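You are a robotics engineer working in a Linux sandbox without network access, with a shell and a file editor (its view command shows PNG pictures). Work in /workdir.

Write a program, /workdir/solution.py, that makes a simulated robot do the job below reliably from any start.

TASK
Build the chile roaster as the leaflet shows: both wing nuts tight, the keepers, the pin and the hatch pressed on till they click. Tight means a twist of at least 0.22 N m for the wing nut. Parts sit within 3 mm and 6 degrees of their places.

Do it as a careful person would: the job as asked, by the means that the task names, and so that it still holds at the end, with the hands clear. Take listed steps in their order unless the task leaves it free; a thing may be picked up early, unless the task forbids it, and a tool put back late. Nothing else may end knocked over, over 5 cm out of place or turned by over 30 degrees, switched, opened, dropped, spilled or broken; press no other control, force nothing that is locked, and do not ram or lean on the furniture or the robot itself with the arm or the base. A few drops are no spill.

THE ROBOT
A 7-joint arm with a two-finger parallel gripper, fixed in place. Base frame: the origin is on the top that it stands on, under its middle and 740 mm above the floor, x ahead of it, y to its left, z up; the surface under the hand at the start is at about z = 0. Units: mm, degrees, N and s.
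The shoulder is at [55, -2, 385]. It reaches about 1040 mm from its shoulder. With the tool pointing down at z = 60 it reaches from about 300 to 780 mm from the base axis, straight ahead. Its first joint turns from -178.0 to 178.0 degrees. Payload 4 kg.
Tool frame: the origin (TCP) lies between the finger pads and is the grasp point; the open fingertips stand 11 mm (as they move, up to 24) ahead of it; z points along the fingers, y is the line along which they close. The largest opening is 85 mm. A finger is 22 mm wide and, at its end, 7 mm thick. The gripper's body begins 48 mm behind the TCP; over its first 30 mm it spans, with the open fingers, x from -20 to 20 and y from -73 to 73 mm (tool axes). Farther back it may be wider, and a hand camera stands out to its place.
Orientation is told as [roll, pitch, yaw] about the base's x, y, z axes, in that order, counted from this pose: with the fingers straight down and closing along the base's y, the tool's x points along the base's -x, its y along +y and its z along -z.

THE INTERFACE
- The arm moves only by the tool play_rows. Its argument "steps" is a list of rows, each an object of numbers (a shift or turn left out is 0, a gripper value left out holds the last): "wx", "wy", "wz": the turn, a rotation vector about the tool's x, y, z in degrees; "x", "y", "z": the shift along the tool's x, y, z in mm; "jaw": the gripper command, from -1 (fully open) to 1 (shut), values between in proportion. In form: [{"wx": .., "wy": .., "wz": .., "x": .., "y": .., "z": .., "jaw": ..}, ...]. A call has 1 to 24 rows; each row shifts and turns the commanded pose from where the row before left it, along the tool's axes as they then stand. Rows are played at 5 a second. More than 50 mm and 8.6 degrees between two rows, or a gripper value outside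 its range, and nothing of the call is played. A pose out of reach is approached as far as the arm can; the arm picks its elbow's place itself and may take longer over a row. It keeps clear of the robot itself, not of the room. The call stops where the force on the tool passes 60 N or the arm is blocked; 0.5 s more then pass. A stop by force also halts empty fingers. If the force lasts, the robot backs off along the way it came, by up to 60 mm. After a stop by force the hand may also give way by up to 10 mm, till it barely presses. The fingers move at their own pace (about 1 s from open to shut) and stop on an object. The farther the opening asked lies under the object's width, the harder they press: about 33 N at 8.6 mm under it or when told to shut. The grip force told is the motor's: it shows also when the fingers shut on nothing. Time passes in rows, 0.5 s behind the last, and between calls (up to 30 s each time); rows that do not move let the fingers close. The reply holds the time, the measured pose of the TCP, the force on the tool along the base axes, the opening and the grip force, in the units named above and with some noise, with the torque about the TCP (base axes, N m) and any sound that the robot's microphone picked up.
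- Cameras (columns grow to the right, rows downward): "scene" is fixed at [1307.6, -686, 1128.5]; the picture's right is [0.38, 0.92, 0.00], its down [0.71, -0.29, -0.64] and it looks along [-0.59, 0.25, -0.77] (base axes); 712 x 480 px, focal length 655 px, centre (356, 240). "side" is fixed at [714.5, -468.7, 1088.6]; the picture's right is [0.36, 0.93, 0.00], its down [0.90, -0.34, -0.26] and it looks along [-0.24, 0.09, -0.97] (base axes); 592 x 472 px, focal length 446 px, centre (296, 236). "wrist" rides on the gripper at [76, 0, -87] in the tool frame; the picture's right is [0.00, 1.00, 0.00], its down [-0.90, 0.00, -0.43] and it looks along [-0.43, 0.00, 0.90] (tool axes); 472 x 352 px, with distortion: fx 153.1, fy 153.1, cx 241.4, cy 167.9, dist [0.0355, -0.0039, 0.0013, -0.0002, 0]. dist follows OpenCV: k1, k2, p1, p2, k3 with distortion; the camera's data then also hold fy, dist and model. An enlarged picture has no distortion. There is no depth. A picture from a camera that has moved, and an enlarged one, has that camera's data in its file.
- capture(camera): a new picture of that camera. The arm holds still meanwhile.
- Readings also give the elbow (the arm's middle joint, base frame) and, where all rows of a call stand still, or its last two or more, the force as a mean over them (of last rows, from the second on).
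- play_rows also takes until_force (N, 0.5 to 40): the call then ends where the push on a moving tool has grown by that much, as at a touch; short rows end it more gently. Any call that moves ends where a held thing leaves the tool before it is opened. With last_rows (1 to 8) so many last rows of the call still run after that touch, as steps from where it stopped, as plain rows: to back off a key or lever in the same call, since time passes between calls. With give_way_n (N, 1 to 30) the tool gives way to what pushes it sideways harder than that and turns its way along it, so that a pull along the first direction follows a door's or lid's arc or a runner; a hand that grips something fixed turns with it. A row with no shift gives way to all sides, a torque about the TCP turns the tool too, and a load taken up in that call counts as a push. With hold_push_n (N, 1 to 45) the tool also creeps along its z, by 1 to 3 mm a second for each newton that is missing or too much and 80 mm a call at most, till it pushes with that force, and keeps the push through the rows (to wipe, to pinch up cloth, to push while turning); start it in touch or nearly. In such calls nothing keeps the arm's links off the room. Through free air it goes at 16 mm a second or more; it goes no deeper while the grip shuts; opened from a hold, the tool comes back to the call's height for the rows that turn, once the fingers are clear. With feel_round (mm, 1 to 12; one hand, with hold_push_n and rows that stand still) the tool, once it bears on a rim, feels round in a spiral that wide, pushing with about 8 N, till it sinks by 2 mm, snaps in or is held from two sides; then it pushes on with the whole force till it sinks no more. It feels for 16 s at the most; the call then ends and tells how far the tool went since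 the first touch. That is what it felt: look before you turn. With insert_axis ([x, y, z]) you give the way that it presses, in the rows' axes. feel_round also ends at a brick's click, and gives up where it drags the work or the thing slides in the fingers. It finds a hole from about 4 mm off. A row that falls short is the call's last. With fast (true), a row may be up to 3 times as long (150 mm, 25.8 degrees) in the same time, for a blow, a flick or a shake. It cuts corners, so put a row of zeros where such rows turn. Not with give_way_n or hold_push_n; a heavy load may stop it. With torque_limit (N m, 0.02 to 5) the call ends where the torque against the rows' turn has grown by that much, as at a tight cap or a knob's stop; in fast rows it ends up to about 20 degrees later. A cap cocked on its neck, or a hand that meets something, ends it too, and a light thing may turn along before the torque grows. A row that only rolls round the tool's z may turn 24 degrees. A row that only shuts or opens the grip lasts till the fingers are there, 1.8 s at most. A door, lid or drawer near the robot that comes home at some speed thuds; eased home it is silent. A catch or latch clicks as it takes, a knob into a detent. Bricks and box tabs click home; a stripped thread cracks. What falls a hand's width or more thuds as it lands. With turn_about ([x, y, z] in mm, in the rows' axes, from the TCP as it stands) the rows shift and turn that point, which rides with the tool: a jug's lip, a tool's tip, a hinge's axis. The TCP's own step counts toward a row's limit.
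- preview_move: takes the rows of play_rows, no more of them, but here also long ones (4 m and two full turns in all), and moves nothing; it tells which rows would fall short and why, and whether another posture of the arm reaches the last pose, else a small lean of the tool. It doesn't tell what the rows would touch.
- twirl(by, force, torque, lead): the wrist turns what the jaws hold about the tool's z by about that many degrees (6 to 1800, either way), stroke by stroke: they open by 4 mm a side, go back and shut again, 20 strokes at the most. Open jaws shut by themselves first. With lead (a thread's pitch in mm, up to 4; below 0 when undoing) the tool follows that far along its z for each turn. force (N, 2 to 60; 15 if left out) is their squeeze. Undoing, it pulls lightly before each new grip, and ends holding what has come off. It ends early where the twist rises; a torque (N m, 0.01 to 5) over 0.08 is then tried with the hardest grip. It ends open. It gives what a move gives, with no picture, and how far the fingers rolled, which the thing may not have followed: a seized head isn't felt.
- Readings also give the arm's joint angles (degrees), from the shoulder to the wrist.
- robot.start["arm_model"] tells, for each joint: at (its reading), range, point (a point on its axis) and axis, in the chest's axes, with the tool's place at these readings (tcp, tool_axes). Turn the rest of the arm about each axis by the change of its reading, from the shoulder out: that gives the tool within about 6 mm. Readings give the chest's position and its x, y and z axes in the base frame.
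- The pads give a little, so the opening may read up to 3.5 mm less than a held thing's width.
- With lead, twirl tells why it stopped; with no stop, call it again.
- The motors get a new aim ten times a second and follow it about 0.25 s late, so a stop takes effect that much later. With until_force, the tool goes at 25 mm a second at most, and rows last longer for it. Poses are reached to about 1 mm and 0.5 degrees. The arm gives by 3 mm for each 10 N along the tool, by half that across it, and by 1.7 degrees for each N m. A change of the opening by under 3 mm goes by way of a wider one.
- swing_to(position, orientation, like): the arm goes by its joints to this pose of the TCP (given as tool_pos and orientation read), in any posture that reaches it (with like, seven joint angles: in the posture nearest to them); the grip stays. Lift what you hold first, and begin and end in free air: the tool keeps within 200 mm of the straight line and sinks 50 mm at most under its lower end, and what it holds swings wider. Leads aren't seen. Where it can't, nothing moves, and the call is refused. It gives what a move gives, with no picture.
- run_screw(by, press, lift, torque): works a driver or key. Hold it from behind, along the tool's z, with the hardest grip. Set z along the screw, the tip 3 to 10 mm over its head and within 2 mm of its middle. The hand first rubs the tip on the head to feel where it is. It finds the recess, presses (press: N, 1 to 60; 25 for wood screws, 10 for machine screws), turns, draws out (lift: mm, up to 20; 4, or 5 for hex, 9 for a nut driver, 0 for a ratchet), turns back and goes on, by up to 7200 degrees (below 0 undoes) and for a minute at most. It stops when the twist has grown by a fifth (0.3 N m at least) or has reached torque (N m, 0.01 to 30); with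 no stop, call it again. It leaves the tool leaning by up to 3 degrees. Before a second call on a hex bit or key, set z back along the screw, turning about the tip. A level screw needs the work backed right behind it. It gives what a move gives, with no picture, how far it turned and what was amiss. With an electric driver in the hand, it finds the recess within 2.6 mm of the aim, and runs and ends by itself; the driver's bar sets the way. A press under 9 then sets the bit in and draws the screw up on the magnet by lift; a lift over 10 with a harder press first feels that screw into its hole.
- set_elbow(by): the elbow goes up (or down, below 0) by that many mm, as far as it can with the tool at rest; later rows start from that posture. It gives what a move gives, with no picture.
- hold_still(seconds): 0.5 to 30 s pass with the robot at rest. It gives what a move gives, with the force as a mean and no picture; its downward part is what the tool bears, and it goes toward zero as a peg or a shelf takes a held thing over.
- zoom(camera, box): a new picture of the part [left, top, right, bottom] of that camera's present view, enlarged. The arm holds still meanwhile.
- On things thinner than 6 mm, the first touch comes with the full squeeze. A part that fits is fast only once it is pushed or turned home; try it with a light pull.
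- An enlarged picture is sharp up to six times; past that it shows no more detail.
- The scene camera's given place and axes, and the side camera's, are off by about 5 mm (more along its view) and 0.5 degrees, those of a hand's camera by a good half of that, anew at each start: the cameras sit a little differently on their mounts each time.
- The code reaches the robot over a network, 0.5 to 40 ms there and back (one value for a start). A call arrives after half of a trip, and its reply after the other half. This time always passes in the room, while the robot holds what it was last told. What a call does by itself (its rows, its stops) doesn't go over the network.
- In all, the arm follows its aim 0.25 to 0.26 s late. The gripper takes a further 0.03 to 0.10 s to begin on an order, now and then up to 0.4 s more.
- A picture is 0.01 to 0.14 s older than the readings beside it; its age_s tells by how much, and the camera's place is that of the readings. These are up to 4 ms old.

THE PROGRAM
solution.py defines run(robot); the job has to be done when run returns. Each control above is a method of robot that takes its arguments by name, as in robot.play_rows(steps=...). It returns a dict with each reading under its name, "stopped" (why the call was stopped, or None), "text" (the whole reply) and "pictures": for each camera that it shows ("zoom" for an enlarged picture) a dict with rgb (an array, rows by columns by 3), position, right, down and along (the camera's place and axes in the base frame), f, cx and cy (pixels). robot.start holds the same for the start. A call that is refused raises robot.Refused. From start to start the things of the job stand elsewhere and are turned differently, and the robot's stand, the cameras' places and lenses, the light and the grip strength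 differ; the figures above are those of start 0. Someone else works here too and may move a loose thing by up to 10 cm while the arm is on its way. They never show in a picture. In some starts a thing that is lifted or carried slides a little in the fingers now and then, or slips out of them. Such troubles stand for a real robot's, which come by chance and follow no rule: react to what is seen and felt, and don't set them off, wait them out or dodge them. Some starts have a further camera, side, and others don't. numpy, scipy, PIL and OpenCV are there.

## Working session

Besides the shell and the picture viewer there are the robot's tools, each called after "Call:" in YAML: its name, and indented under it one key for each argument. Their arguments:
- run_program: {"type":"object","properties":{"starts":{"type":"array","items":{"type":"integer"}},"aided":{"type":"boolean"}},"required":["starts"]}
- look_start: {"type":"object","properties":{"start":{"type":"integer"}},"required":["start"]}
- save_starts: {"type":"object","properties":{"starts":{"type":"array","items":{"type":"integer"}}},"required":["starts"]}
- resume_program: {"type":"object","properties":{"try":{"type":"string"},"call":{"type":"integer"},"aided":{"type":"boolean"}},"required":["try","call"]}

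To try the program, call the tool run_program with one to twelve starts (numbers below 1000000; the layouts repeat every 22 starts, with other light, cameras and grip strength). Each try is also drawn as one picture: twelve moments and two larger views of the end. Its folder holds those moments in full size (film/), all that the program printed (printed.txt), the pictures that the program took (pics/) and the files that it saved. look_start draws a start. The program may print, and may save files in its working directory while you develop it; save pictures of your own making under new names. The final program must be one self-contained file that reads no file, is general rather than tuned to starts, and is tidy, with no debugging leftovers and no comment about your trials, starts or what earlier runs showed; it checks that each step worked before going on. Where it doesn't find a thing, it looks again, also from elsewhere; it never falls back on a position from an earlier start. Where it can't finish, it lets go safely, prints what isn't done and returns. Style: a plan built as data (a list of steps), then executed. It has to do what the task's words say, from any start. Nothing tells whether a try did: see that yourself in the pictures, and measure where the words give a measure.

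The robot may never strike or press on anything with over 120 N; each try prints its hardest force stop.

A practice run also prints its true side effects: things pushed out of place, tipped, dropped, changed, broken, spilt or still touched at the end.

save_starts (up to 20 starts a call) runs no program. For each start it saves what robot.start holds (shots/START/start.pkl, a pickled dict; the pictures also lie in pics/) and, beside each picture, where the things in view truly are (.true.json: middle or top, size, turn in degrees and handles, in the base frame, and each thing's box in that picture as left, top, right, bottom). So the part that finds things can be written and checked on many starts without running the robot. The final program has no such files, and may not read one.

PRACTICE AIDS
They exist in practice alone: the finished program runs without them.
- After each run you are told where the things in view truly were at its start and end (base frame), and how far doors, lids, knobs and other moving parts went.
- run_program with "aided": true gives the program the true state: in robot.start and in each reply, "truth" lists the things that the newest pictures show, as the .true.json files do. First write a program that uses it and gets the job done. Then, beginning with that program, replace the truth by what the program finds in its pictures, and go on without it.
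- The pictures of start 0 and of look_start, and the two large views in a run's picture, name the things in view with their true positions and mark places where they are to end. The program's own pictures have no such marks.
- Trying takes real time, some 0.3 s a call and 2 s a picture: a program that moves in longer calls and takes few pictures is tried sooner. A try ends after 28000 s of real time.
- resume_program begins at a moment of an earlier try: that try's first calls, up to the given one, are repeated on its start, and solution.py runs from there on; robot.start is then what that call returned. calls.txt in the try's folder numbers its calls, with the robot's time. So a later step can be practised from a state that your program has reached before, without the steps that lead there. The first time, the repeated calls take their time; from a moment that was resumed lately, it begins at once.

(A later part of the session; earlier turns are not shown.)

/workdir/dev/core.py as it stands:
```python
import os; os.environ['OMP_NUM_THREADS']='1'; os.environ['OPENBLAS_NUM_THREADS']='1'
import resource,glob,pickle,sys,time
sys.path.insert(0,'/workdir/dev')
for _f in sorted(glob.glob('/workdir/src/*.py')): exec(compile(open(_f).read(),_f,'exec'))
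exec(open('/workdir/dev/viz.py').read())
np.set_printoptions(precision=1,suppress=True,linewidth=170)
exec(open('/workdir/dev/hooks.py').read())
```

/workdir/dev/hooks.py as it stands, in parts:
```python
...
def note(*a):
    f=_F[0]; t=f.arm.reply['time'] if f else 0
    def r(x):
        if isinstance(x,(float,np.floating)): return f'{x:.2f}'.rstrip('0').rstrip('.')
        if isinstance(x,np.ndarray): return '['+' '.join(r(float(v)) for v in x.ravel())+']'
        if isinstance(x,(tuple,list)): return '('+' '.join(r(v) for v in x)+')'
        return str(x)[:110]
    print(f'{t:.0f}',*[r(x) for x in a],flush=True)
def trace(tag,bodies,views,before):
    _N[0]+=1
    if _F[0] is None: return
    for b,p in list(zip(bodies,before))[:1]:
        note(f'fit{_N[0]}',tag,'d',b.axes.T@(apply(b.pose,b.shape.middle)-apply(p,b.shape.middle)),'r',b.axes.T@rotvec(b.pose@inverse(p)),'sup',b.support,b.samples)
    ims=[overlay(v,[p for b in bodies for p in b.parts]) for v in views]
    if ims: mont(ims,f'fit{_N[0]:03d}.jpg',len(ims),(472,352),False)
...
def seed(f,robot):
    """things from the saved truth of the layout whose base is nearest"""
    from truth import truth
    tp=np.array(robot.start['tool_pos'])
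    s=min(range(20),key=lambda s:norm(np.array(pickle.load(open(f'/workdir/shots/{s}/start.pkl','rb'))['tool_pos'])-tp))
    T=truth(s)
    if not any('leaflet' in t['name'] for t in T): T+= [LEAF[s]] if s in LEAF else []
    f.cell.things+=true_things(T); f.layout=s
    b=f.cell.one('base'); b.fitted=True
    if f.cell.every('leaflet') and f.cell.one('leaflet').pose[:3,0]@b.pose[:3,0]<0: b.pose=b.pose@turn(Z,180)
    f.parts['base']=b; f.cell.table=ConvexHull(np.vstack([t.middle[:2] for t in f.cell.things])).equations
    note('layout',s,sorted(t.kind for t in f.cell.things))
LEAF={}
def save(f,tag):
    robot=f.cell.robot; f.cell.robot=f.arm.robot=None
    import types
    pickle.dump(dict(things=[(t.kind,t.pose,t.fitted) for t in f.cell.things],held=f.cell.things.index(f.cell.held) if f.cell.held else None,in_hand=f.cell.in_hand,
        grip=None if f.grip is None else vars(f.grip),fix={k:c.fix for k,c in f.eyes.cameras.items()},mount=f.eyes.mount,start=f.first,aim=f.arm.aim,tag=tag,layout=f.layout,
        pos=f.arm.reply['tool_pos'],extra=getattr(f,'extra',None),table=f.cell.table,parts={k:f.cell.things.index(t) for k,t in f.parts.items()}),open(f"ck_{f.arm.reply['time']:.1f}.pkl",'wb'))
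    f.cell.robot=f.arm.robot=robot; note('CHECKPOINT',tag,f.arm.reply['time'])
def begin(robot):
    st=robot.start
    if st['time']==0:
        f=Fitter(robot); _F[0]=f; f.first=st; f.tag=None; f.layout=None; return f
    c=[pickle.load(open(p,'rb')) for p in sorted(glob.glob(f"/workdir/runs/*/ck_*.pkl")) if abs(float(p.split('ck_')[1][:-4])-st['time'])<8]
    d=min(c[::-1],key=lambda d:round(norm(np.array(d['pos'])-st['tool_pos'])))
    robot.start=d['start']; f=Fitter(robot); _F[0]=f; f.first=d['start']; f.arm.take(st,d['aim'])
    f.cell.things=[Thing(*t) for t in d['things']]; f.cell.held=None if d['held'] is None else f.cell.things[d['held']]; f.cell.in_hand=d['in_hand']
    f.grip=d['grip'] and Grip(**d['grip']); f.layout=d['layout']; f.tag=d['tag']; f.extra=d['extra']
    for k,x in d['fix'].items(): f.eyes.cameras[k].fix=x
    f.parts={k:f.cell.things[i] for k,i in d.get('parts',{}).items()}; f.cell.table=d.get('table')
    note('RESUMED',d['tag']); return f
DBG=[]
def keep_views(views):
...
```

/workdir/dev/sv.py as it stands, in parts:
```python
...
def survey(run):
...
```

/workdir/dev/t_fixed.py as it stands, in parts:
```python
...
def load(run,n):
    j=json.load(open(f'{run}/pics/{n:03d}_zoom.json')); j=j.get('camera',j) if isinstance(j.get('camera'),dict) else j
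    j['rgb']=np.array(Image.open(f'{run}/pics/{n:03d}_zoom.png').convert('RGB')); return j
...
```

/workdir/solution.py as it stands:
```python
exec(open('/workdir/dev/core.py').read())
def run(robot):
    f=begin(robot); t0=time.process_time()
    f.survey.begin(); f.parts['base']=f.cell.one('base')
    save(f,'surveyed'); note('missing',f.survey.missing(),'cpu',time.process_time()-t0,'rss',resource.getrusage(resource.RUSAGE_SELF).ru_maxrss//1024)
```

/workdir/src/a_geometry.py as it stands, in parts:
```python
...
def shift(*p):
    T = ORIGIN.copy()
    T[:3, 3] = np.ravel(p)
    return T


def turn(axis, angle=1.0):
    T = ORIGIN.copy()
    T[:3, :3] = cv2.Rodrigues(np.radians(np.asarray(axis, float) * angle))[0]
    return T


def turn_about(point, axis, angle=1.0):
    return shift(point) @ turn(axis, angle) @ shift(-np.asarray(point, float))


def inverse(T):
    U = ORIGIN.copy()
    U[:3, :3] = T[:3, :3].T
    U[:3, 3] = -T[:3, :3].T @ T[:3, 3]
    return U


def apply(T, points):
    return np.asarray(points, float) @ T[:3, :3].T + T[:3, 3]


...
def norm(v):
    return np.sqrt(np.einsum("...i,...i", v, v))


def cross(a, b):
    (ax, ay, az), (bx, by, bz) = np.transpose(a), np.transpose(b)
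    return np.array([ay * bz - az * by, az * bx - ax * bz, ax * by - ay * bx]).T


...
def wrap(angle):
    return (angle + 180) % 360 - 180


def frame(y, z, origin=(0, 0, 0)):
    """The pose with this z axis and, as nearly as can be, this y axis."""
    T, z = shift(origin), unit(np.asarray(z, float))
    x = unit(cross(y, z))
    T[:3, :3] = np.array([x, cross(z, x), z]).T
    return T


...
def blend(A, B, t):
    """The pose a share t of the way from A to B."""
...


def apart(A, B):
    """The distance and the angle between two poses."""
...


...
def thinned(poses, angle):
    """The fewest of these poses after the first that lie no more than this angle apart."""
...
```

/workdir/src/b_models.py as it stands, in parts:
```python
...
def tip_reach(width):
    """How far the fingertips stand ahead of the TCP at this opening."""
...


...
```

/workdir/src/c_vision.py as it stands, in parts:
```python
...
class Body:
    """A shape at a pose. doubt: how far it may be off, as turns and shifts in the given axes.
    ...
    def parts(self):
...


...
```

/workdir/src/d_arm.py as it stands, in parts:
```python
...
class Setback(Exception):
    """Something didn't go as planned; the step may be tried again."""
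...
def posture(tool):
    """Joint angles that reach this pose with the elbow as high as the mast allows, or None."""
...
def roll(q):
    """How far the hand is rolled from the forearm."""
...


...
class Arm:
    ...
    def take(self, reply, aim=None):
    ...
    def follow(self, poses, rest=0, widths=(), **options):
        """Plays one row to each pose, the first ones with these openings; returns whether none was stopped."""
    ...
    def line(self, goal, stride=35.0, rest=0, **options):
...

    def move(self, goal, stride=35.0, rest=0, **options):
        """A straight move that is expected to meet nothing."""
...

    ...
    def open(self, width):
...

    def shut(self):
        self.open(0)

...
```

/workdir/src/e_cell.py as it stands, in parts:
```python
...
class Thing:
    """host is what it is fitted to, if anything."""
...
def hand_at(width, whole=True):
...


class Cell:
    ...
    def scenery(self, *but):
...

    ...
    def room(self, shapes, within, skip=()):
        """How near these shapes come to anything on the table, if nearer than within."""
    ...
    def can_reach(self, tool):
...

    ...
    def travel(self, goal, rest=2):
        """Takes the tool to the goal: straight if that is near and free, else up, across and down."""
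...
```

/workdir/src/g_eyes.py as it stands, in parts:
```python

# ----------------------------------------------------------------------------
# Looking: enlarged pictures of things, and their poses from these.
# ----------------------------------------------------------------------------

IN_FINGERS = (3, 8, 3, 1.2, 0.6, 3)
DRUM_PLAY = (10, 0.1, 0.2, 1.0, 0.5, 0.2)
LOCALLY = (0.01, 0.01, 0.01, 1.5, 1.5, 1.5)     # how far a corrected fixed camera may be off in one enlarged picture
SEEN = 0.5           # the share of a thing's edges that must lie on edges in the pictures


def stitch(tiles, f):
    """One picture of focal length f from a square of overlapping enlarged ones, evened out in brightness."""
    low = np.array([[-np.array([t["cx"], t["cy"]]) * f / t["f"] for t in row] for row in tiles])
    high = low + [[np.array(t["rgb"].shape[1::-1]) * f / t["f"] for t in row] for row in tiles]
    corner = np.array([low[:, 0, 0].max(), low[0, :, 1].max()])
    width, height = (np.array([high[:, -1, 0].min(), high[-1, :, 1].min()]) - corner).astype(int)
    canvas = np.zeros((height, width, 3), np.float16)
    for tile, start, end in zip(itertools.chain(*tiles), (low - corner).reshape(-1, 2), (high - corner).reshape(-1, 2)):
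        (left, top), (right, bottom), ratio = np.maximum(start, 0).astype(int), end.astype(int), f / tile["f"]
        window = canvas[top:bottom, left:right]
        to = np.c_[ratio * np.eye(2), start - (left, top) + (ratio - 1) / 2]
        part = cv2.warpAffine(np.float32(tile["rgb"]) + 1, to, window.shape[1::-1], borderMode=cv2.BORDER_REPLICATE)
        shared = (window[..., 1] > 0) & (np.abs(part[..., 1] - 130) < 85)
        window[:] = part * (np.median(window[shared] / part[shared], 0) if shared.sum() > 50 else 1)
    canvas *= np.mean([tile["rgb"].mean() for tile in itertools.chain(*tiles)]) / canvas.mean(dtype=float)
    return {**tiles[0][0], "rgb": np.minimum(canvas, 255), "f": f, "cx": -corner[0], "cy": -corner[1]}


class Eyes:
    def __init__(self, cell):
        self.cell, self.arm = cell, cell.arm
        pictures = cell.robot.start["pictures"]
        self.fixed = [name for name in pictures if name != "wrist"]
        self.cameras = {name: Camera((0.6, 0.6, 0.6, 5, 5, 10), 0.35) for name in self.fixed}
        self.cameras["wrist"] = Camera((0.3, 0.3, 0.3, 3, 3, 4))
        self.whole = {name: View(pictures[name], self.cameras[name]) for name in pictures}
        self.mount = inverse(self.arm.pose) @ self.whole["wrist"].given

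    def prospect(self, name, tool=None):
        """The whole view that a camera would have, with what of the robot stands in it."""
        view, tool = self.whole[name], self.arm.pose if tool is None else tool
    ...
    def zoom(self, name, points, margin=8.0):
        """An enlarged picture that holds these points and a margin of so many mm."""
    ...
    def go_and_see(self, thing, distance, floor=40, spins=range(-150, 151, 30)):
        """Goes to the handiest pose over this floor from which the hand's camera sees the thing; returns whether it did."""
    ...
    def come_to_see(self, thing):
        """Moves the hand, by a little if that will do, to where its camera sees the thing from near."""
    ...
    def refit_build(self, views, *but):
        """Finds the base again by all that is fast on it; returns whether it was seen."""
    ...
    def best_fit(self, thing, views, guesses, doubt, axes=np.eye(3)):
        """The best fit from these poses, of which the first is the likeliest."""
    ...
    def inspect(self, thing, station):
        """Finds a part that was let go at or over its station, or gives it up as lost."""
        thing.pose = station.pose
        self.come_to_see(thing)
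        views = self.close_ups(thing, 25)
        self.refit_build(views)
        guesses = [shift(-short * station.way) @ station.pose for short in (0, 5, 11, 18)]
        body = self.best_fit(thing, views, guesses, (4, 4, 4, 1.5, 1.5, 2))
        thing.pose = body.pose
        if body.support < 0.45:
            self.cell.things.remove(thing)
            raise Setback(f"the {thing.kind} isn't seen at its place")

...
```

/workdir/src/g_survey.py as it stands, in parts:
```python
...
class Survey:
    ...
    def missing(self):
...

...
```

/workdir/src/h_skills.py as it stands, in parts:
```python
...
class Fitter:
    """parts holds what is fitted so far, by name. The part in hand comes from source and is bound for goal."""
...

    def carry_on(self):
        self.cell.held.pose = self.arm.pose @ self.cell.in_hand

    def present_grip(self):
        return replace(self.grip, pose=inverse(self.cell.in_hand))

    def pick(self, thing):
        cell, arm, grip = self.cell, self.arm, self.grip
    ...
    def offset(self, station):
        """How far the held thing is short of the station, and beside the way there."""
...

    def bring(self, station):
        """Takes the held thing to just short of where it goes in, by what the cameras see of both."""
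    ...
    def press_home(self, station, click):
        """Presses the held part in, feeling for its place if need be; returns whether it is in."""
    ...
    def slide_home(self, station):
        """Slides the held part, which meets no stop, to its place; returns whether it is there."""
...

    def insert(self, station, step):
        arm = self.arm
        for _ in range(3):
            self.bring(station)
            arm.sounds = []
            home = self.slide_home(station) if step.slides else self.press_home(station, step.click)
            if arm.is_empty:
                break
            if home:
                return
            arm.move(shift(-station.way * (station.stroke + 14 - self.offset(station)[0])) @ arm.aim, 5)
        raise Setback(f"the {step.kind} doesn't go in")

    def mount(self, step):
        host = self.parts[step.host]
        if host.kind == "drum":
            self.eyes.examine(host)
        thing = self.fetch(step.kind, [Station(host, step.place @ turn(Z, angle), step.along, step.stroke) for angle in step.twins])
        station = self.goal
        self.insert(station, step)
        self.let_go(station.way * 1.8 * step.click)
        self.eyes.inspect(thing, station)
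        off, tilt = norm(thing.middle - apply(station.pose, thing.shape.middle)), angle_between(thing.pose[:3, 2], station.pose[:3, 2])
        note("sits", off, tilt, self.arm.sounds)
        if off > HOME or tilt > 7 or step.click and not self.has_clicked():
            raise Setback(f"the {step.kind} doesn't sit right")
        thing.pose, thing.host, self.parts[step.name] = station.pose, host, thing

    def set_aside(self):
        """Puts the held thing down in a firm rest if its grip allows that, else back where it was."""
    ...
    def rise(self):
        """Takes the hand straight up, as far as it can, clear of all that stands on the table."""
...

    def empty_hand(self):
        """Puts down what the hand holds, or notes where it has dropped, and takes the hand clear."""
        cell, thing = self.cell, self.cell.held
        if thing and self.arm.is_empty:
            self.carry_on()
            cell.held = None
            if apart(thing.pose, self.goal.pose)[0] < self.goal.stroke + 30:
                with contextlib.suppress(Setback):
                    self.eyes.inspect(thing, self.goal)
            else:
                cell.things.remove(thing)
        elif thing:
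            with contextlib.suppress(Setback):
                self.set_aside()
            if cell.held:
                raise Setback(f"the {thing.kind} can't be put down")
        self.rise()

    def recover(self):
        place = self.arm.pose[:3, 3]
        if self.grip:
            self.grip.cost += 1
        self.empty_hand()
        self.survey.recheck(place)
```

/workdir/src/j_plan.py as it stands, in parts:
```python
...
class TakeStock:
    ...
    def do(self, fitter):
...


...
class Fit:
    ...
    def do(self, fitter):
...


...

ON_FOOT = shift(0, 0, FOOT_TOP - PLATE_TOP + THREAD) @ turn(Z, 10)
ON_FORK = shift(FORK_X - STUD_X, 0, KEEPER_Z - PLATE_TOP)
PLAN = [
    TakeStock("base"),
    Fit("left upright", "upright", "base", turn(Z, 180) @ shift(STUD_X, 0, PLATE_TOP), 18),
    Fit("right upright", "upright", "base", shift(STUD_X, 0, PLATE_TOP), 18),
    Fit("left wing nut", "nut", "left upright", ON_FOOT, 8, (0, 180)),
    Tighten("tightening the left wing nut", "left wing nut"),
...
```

```bash
cd /workdir; cat > /tmp/e.py <<'EOF'
import sys; sys.path.insert(0,'dev'); from ed import *
sub('src/h_skills.py','''    def carry_on(self):
        self.cell.held.pose = self.arm.pose @ self.cell.in_hand
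''','''    def carry_on(self):
        """Notes where the held thing is now, and checks that it is still held."""
        thing = self.cell.held
        thing.pose = self.arm.pose @ self.cell.in_hand
        if self.arm.is_empty or "left the tool" in (self.arm.stopped or ""):
            raise Setback(f"the {thing.kind} slipped out")
''')
cut('src/h_skills.py','    def insert(','    def mount','''    def draw_back(self, station):
        self.arm.move(shift(-station.way * (station.stroke + 14 - self.offset(station)[0])) @ self.arm.aim, 5)

    def insert(self, station, step):
        for _ in range(3):
            self.bring(station)
            self.arm.sounds = []
            if self.slide_home(station) if step.slides else self.press_home(station, step.click):
                return
            self.draw_back(station)
        raise Setback(f"the {step.kind} doesn't go in")

''')
cut('src/h_skills.py','    def empty_hand','    def recover','''    def empty_hand(self):
        """Puts down what the hand holds, or notes where it has dropped, and takes the hand clear."""
        cell, thing, goal = self.cell, self.cell.held, self.goal
        if thing:
            self.arm.shut()
            beyond = apart(self.arm.pose @ cell.in_hand, goal.pose)[0] - goal.stroke
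            if not self.arm.is_empty:
                if beyond < 5:
                    self.draw_back(goal)
                self.set_aside()
            else:
                cell.held = None
                if beyond < 30:
                    with contextlib.suppress(Setback):
                        self.eyes.inspect(thing, goal)
                else:
                    cell.things.remove(thing)
        self.rise()

''')
sub('src/g_eyes.py','''        guesses = [shift(-short * station.way) @ station.pose for short in (0, 5, 11, 18)]
        body = self.best_fit(thing, views, guesses, (4, 4, 4, 1.5, 1.5, 2))
''','''        guesses = [shift(-share * station.stroke * station.way) @ station.pose @ turn(station.along, angle)
                   for angle in (0, 25, -25, 55, -55, 90) for share in (0, 0.4, 0.8)]
        body = self.best_fit(thing, views, guesses, (4, 4, 6, 1.5, 1.5, 2))
''')
open('src/i_nut.py','w').write('''

# ----------------------------------------------------------------------------
# Wing nuts. The upright leaves no room to twirl the hand, so the nut goes down
# by short strokes, each with the hold that suits the way its wings stand.
# ----------------------------------------------------------------------------

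PITCH, THREAD = 1.0, 6.0
SEAT = shift(0, 0, FOOT_TOP - PLATE_TOP)     # of a nut on its upright
SNUG, FIRM, TIGHT = 0.13, 0.27, 0.31         # N m
HUB_LAG = 23.0               # the wings trail a hold on the hub by this angle
LIFT = 21.0


@dataclass(eq=False)
class Hold:
    """pose: the tool in the nut's frame. gain: how far the nut turns beyond the hand. bears: the twist that it can give."""
    pose: np.ndarray
    opening: float
    cost: float
    gain: float
    bears: float
    press: float = 0.0

    def at(self, angle):
        """The tool over the seat. The weak hold on one wing leans out as it nears the upright."""
        lean = 0 if self.bears > SNUG else np.clip(abs(angle) - 52, 0, 42)
        return turn(Z, angle) @ turn_about((14, 0, 17.5), Y, lean) @ self.pose


def make_holds():
    """Holds on one wing, pressing on both wings, on hub and wing, and across the wings so that shutting turns the nut."""
    holds = []
    for side in (0, 180):
        def tips(lag, out, up, lean, width):
            return turn(Z, -lag) @ shift(out, 0, up) @ turn(Y, lean) @ turn(Z, side) @ DOWN @ shift(0, 0, -tip_reach(width))

        holds.append(Hold(tips(0, 19.8, 11, 0, 3), 13, 0, 0, SNUG))
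        holds.append(Hold(tips(0, 10, 12.9, 0, 3), 13, 8, -16, TIGHT, press=10))
        for lean, out, up in ((0, 8, 3), (8, 8, 3.7), (15, 8, 4.8), (22, 7, 6), (30, 5, 7.4)):
            holds.append(Hold(tips(15, out, up, lean, 14), 24, lean / 3, -10, TIGHT if lean > 10 else FIRM))
        for lean, (lag, opening) in itertools.product((0, 8, 15, 22), ((86, 43), (77, 43), (66, 42), (54, 39), (40, 33))):
            gain = (lag - HUB_LAG) * (lag < 80)
            holds.append(Hold(tips(lag, 0, 4.5 + lean / 10, lean, 14), opening, lean / 2 + max(0, lag - 66), gain, FIRM))
    return holds


HOLDS = make_holds()


class NutJob:
    """Runs down and tightens one nut. failures counts the strokes of each hold that left it short of tight."""

    def __init__(self, fitter, nut):
        self.cell, self.arm, self.eyes, self.nut = fitter.cell, fitter.arm, fitter.eyes, nut
        self.roll_at, self.failures = functools.cache(self.roll_at), collections.Counter()

    @property
    def seat(self):
        return self.nut.host.pose @ SEAT

    def height(self, pose):
        return np.clip((inverse(self.seat) @ pose)[2, 3], 0, THREAD + 1)

    def angle(self, pose):
        """How far this pose is turned about the stud."""
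        pose = inverse(self.seat) @ pose
        return np.degrees(np.arctan2(-pose[0, 1], pose[1, 1]))

    def look(self):
        """Finds the build and the way the wings stand; returns whether the nut was seen."""
        eyes, nut, bodies = self.eyes, self.nut, []
        views = [eyes.zoom("wrist", apply(self.seat, box((-30, 22), (-36, 36), (0, 25))), 0)]
        eyes.refit_build(views)
        for extra in range(0, 180, 15):
            bodies.append(Body(nut.shape, nut.pose @ turn(Z, extra), (0.1, 0.1, 10, 0.25, 0.25, 1)))
            fit(bodies[-1:], views, self.cell.scenery(nut), reach=3)
            if bodies[-1].support > 0.85:
                break
        body = max(bodies, key=lambda body: body.support)
        trace("nut", [body], views, [nut.pose])
        if body.support > 0.6:
            nut.pose = self.seat @ shift(0, 0, self.height(blend(nut.pose, body.pose, 0.25))) @ turn(Z, self.angle(body.pose))
        return body.support > 0.6

    def find_nut(self):
        self.eyes.come_to_see(self.nut)
        if not self.look() and not any(self.eyes.go_and_see(self.nut, distance) and self.look() for distance in (190, 260)):
            self.cell.things.remove(self.nut)
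            raise Setback("the nut isn't seen on its stud")

    def roll_at(self, hold, angle):
        """The hand's roll with this hold on the nut at this angle; None if there is no room."""
        tool = self.seat @ hold.at(angle)
        opened = hand_at(hold.opening)
        if self.cell.can_reach(tool) and self.cell.can_reach(shift(0, 0, LIFT + THREAD) @ tool):
            if self.cell.room([(opened, tool), (opened, shift(0, 0, LIFT) @ tool)], 1.5, [self.nut]) >= 1.5:
                return roll(posture(tool))
        return None

    def best_stroke(self, snug):
        """The hold that turns the nut farthest, or a snug one hardest, with the angles where its stroke starts and ends."""
        options = []
        for hold, start in itertools.product(HOLDS, wrap(self.angle(self.nut.pose) + np.array([0, 180]))):
            end = first = 4 * int(np.ceil(start / 4 - 0.35))
            if (hold.bears == SNUG if snug else hold.press) or self.roll_at(hold, first) is None:
                continue
            while self.roll_at(hold, end - 4) is not None and abs(self.roll_at(hold, end - 4) - self.roll_at(hold, end)) < 60:
                end -= 4
            if start - end > 5:
                worth = start - end + hold.gain
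                if snug:
                    worth = min(start - end + min(0, hold.gain), 35) + 18 * (hold.bears == TIGHT) - 12 * self.failures[hold]
                detour = abs(self.roll_at(hold, first) - roll(self.arm.joints)) / (40 if snug else 12)
                options.append((worth - hold.cost - detour, hold, start, end))
        if not options:
            raise Setback("there is no room to turn the nut")
        return max(options, key=lambda option: option[0])[1:]

    def twist(self):
        return (self.arm.torque + cross(self.arm.pose[:3, 3] - self.seat[:3, 3], self.arm.force) / 1000)[2]

    def wrench(self, hold, path, angle, end):
        """Turns a snug nut on in small steps while the hold lasts; returns the angle reached and the twist there."""
        arm, twists = self.arm, [SNUG] * 3
        while (hold.press or arm.width > 11) and angle - 3 >= end and np.mean(twists[-3:]) < TIGHT:
            angle -= 3
            arm.follow([path(angle)], rest=2)
            twists.append(self.twist())
            note("  ", angle, twists[-1], arm.width, arm.force)
        for _ in range(4):
            arm.follow([arm.aim])
            twists.append(self.twist())
        return angle, np.mean(twists[-5:])

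    def stroke(self, hold, start, end):
        """Turns the nut until it is tight or the stroke ends; returns the twist that it took, if it is snug."""
        arm, nut = self.arm, self.nut
        level = self.seat @ shift(0, 0, self.height(nut.pose))

        def path(angle, up=-hold.press):
            return shift(0, 0, up) @ level @ hold.at(angle)

        def arc(first, last, stride, *up):
            return thinned([path(angle, *up) for angle in np.linspace(first, last, 90)], stride)

        if abs(arm.width - hold.opening) > 3:
            arm.open(hold.opening)
        self.cell.travel(path(start, LIFT), rest=1)
        angle, twist = start, 0.0
        if arm.line(path(start, 0), 5, until_force=6):
            widths = [*np.arange(hold.opening - 5, 6, -5), 0, 0]
            shutting = [path(start - 0.2 * i, 0) for i in range(1, len(widths) + 1)]
            pressing = [path(start - 0.2 * len(widths), -depth) for depth in np.arange(2, hold.press + 1, 2)]
            arm.follow(shutting + pressing + arc(start - 0.2 * len(widths), end, 8.2), widths=widths, torque_limit=SNUG)
            angle = start + wrap(self.angle(arm.pose) - self.angle(path(start)))
            note("stroke", HOLDS.index(hold), start, end, "to", angle, "w", arm.width, arm.force, "q3", arm.joints[2], arm.stopped and arm.stopped[:50])
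            if "torque" in (arm.stopped or ""):
                angle, twist = self.wrench(hold, path, angle, end) if hold.bears > SNUG else (angle, SNUG)
                note("twist", twist)
            turned = start - angle + hold.gain * np.clip((36 - arm.width) / 21, 0, 1) ** 0.5
            nut.pose = level @ shift(0, 0, -turned / 360 * PITCH) @ turn(Z, start - turned)
            self.total += turned
            if hold.press:
                arm.line(path(angle + 6, 0), 3)
            arm.open(min(hold.opening, arm.width + 10))
        else:
            note("landed", arm.force)
        square = start - ((self.angle(path(start)) + 90) % 180 - 90)
        back = np.clip(square if hold.bears > SNUG else 0, angle, start)
        arm.follow([path(angle, LIFT / 2), path(angle, LIFT), path(angle, LIFT), *arc(angle, back, 16, LIFT)], fast=True)
        return twist

    def run(self):
        snug, seen, self.total = False, False, 0
        for _ in range(70):
            if snug or not seen:
                self.find_nut()
                note("nut at", self.angle(self.nut.pose), self.height(self.nut.pose), "total", self.total)
            hold, start, end = self.best_stroke(snug)
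            twist = self.stroke(hold, start, end)
            if twist >= FIRM:
                return
            self.failures[hold] += snug
            snug, seen = twist > 0.6 * SNUG, hold.bears == SNUG
        raise Setback("the nut doesn't get tight")
''')
sub('src/j_plan.py','ON_FOOT = shift(0, 0, FOOT_TOP - PLATE_TOP + THREAD) @ turn(Z, 10)','ON_FOOT = SEAT @ shift(0, 0, THREAD) @ turn(Z, 10)')
cut('dev/hooks.py','def save(','DBG=[]','''def save(f,tag):
    c=f.cell; ix=lambda t:None if t is None or t not in c.things else c.things.index(t)
    if c.held or not f.parts: return
    pickle.dump(dict(things=[(t.kind,t.pose,ix(t.host)) for t in c.things],fix={k:x.fix for k,x in f.eyes.cameras.items()},start=f.first,aim=f.arm.aim,tag=tag,
        pos=f.arm.reply['tool_pos'],table=c.table,parts={k:ix(t) for k,t in f.parts.items()}),open(f"ck_{f.arm.reply['time']:.1f}.pkl",'wb'))
    note('CHECKPOINT',tag,f.arm.reply['time'],'cpu',round(time.process_time()),'rss',resource.getrusage(resource.RUSAGE_SELF).ru_maxrss//1024)
def restore(f,d):
    T=f.cell.things=[Thing(k,p) for k,p,_ in d['things']]
    for t,(_,_,h) in zip(T,d['things']): t.host=None if h is None else T[h]
    for k,x in d['fix'].items(): f.eyes.cameras[k].fix=x
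    f.parts={k:T[i] for k,i in d['parts'].items()}; f.cell.table=d['table']; f.first=d['start']; f.tag=d['tag']
def begin(robot):
    st=robot.start
    if st['time']==0:
        f=Fitter(robot); _F[0]=f; f.first=st; f.tag=None; return f
    c=[pickle.load(open(p,'rb')) for p in sorted(glob.glob(f"/workdir/runs/*/ck_*.pkl")) if abs(float(p.split('ck_')[1][:-4])-st['time'])<8]
    d=min(c[::-1],key=lambda d:round(norm(np.array(d['pos'])-st['tool_pos'])))
    robot.start=d['start']; f=Fitter(robot); _F[0]=f; f.arm.take(st,d['aim']); restore(f,d)
    note('RESUMED',d['tag']); return f
''')
sub('dev/hooks.py','b.fitted=True','b.host=f.cell.one("stand")')
open('solution.py','w').write('''exec(open('/workdir/dev/core.py').read())
def run(robot):
    f=begin(robot)
    PLAN[0].do(f)
    save(f,'surveyed'); note('missing',f.survey.missing())
''')
EOF
python /tmp/e.py; python -c "
exec(open('dev/core.py').read()); print(len(HOLDS))"; free -m
```

```text
54
               total        used        free      shared  buff/cache   available
Mem:            3987         383        3543          13         280        3604
Swap:              0           0           0
```

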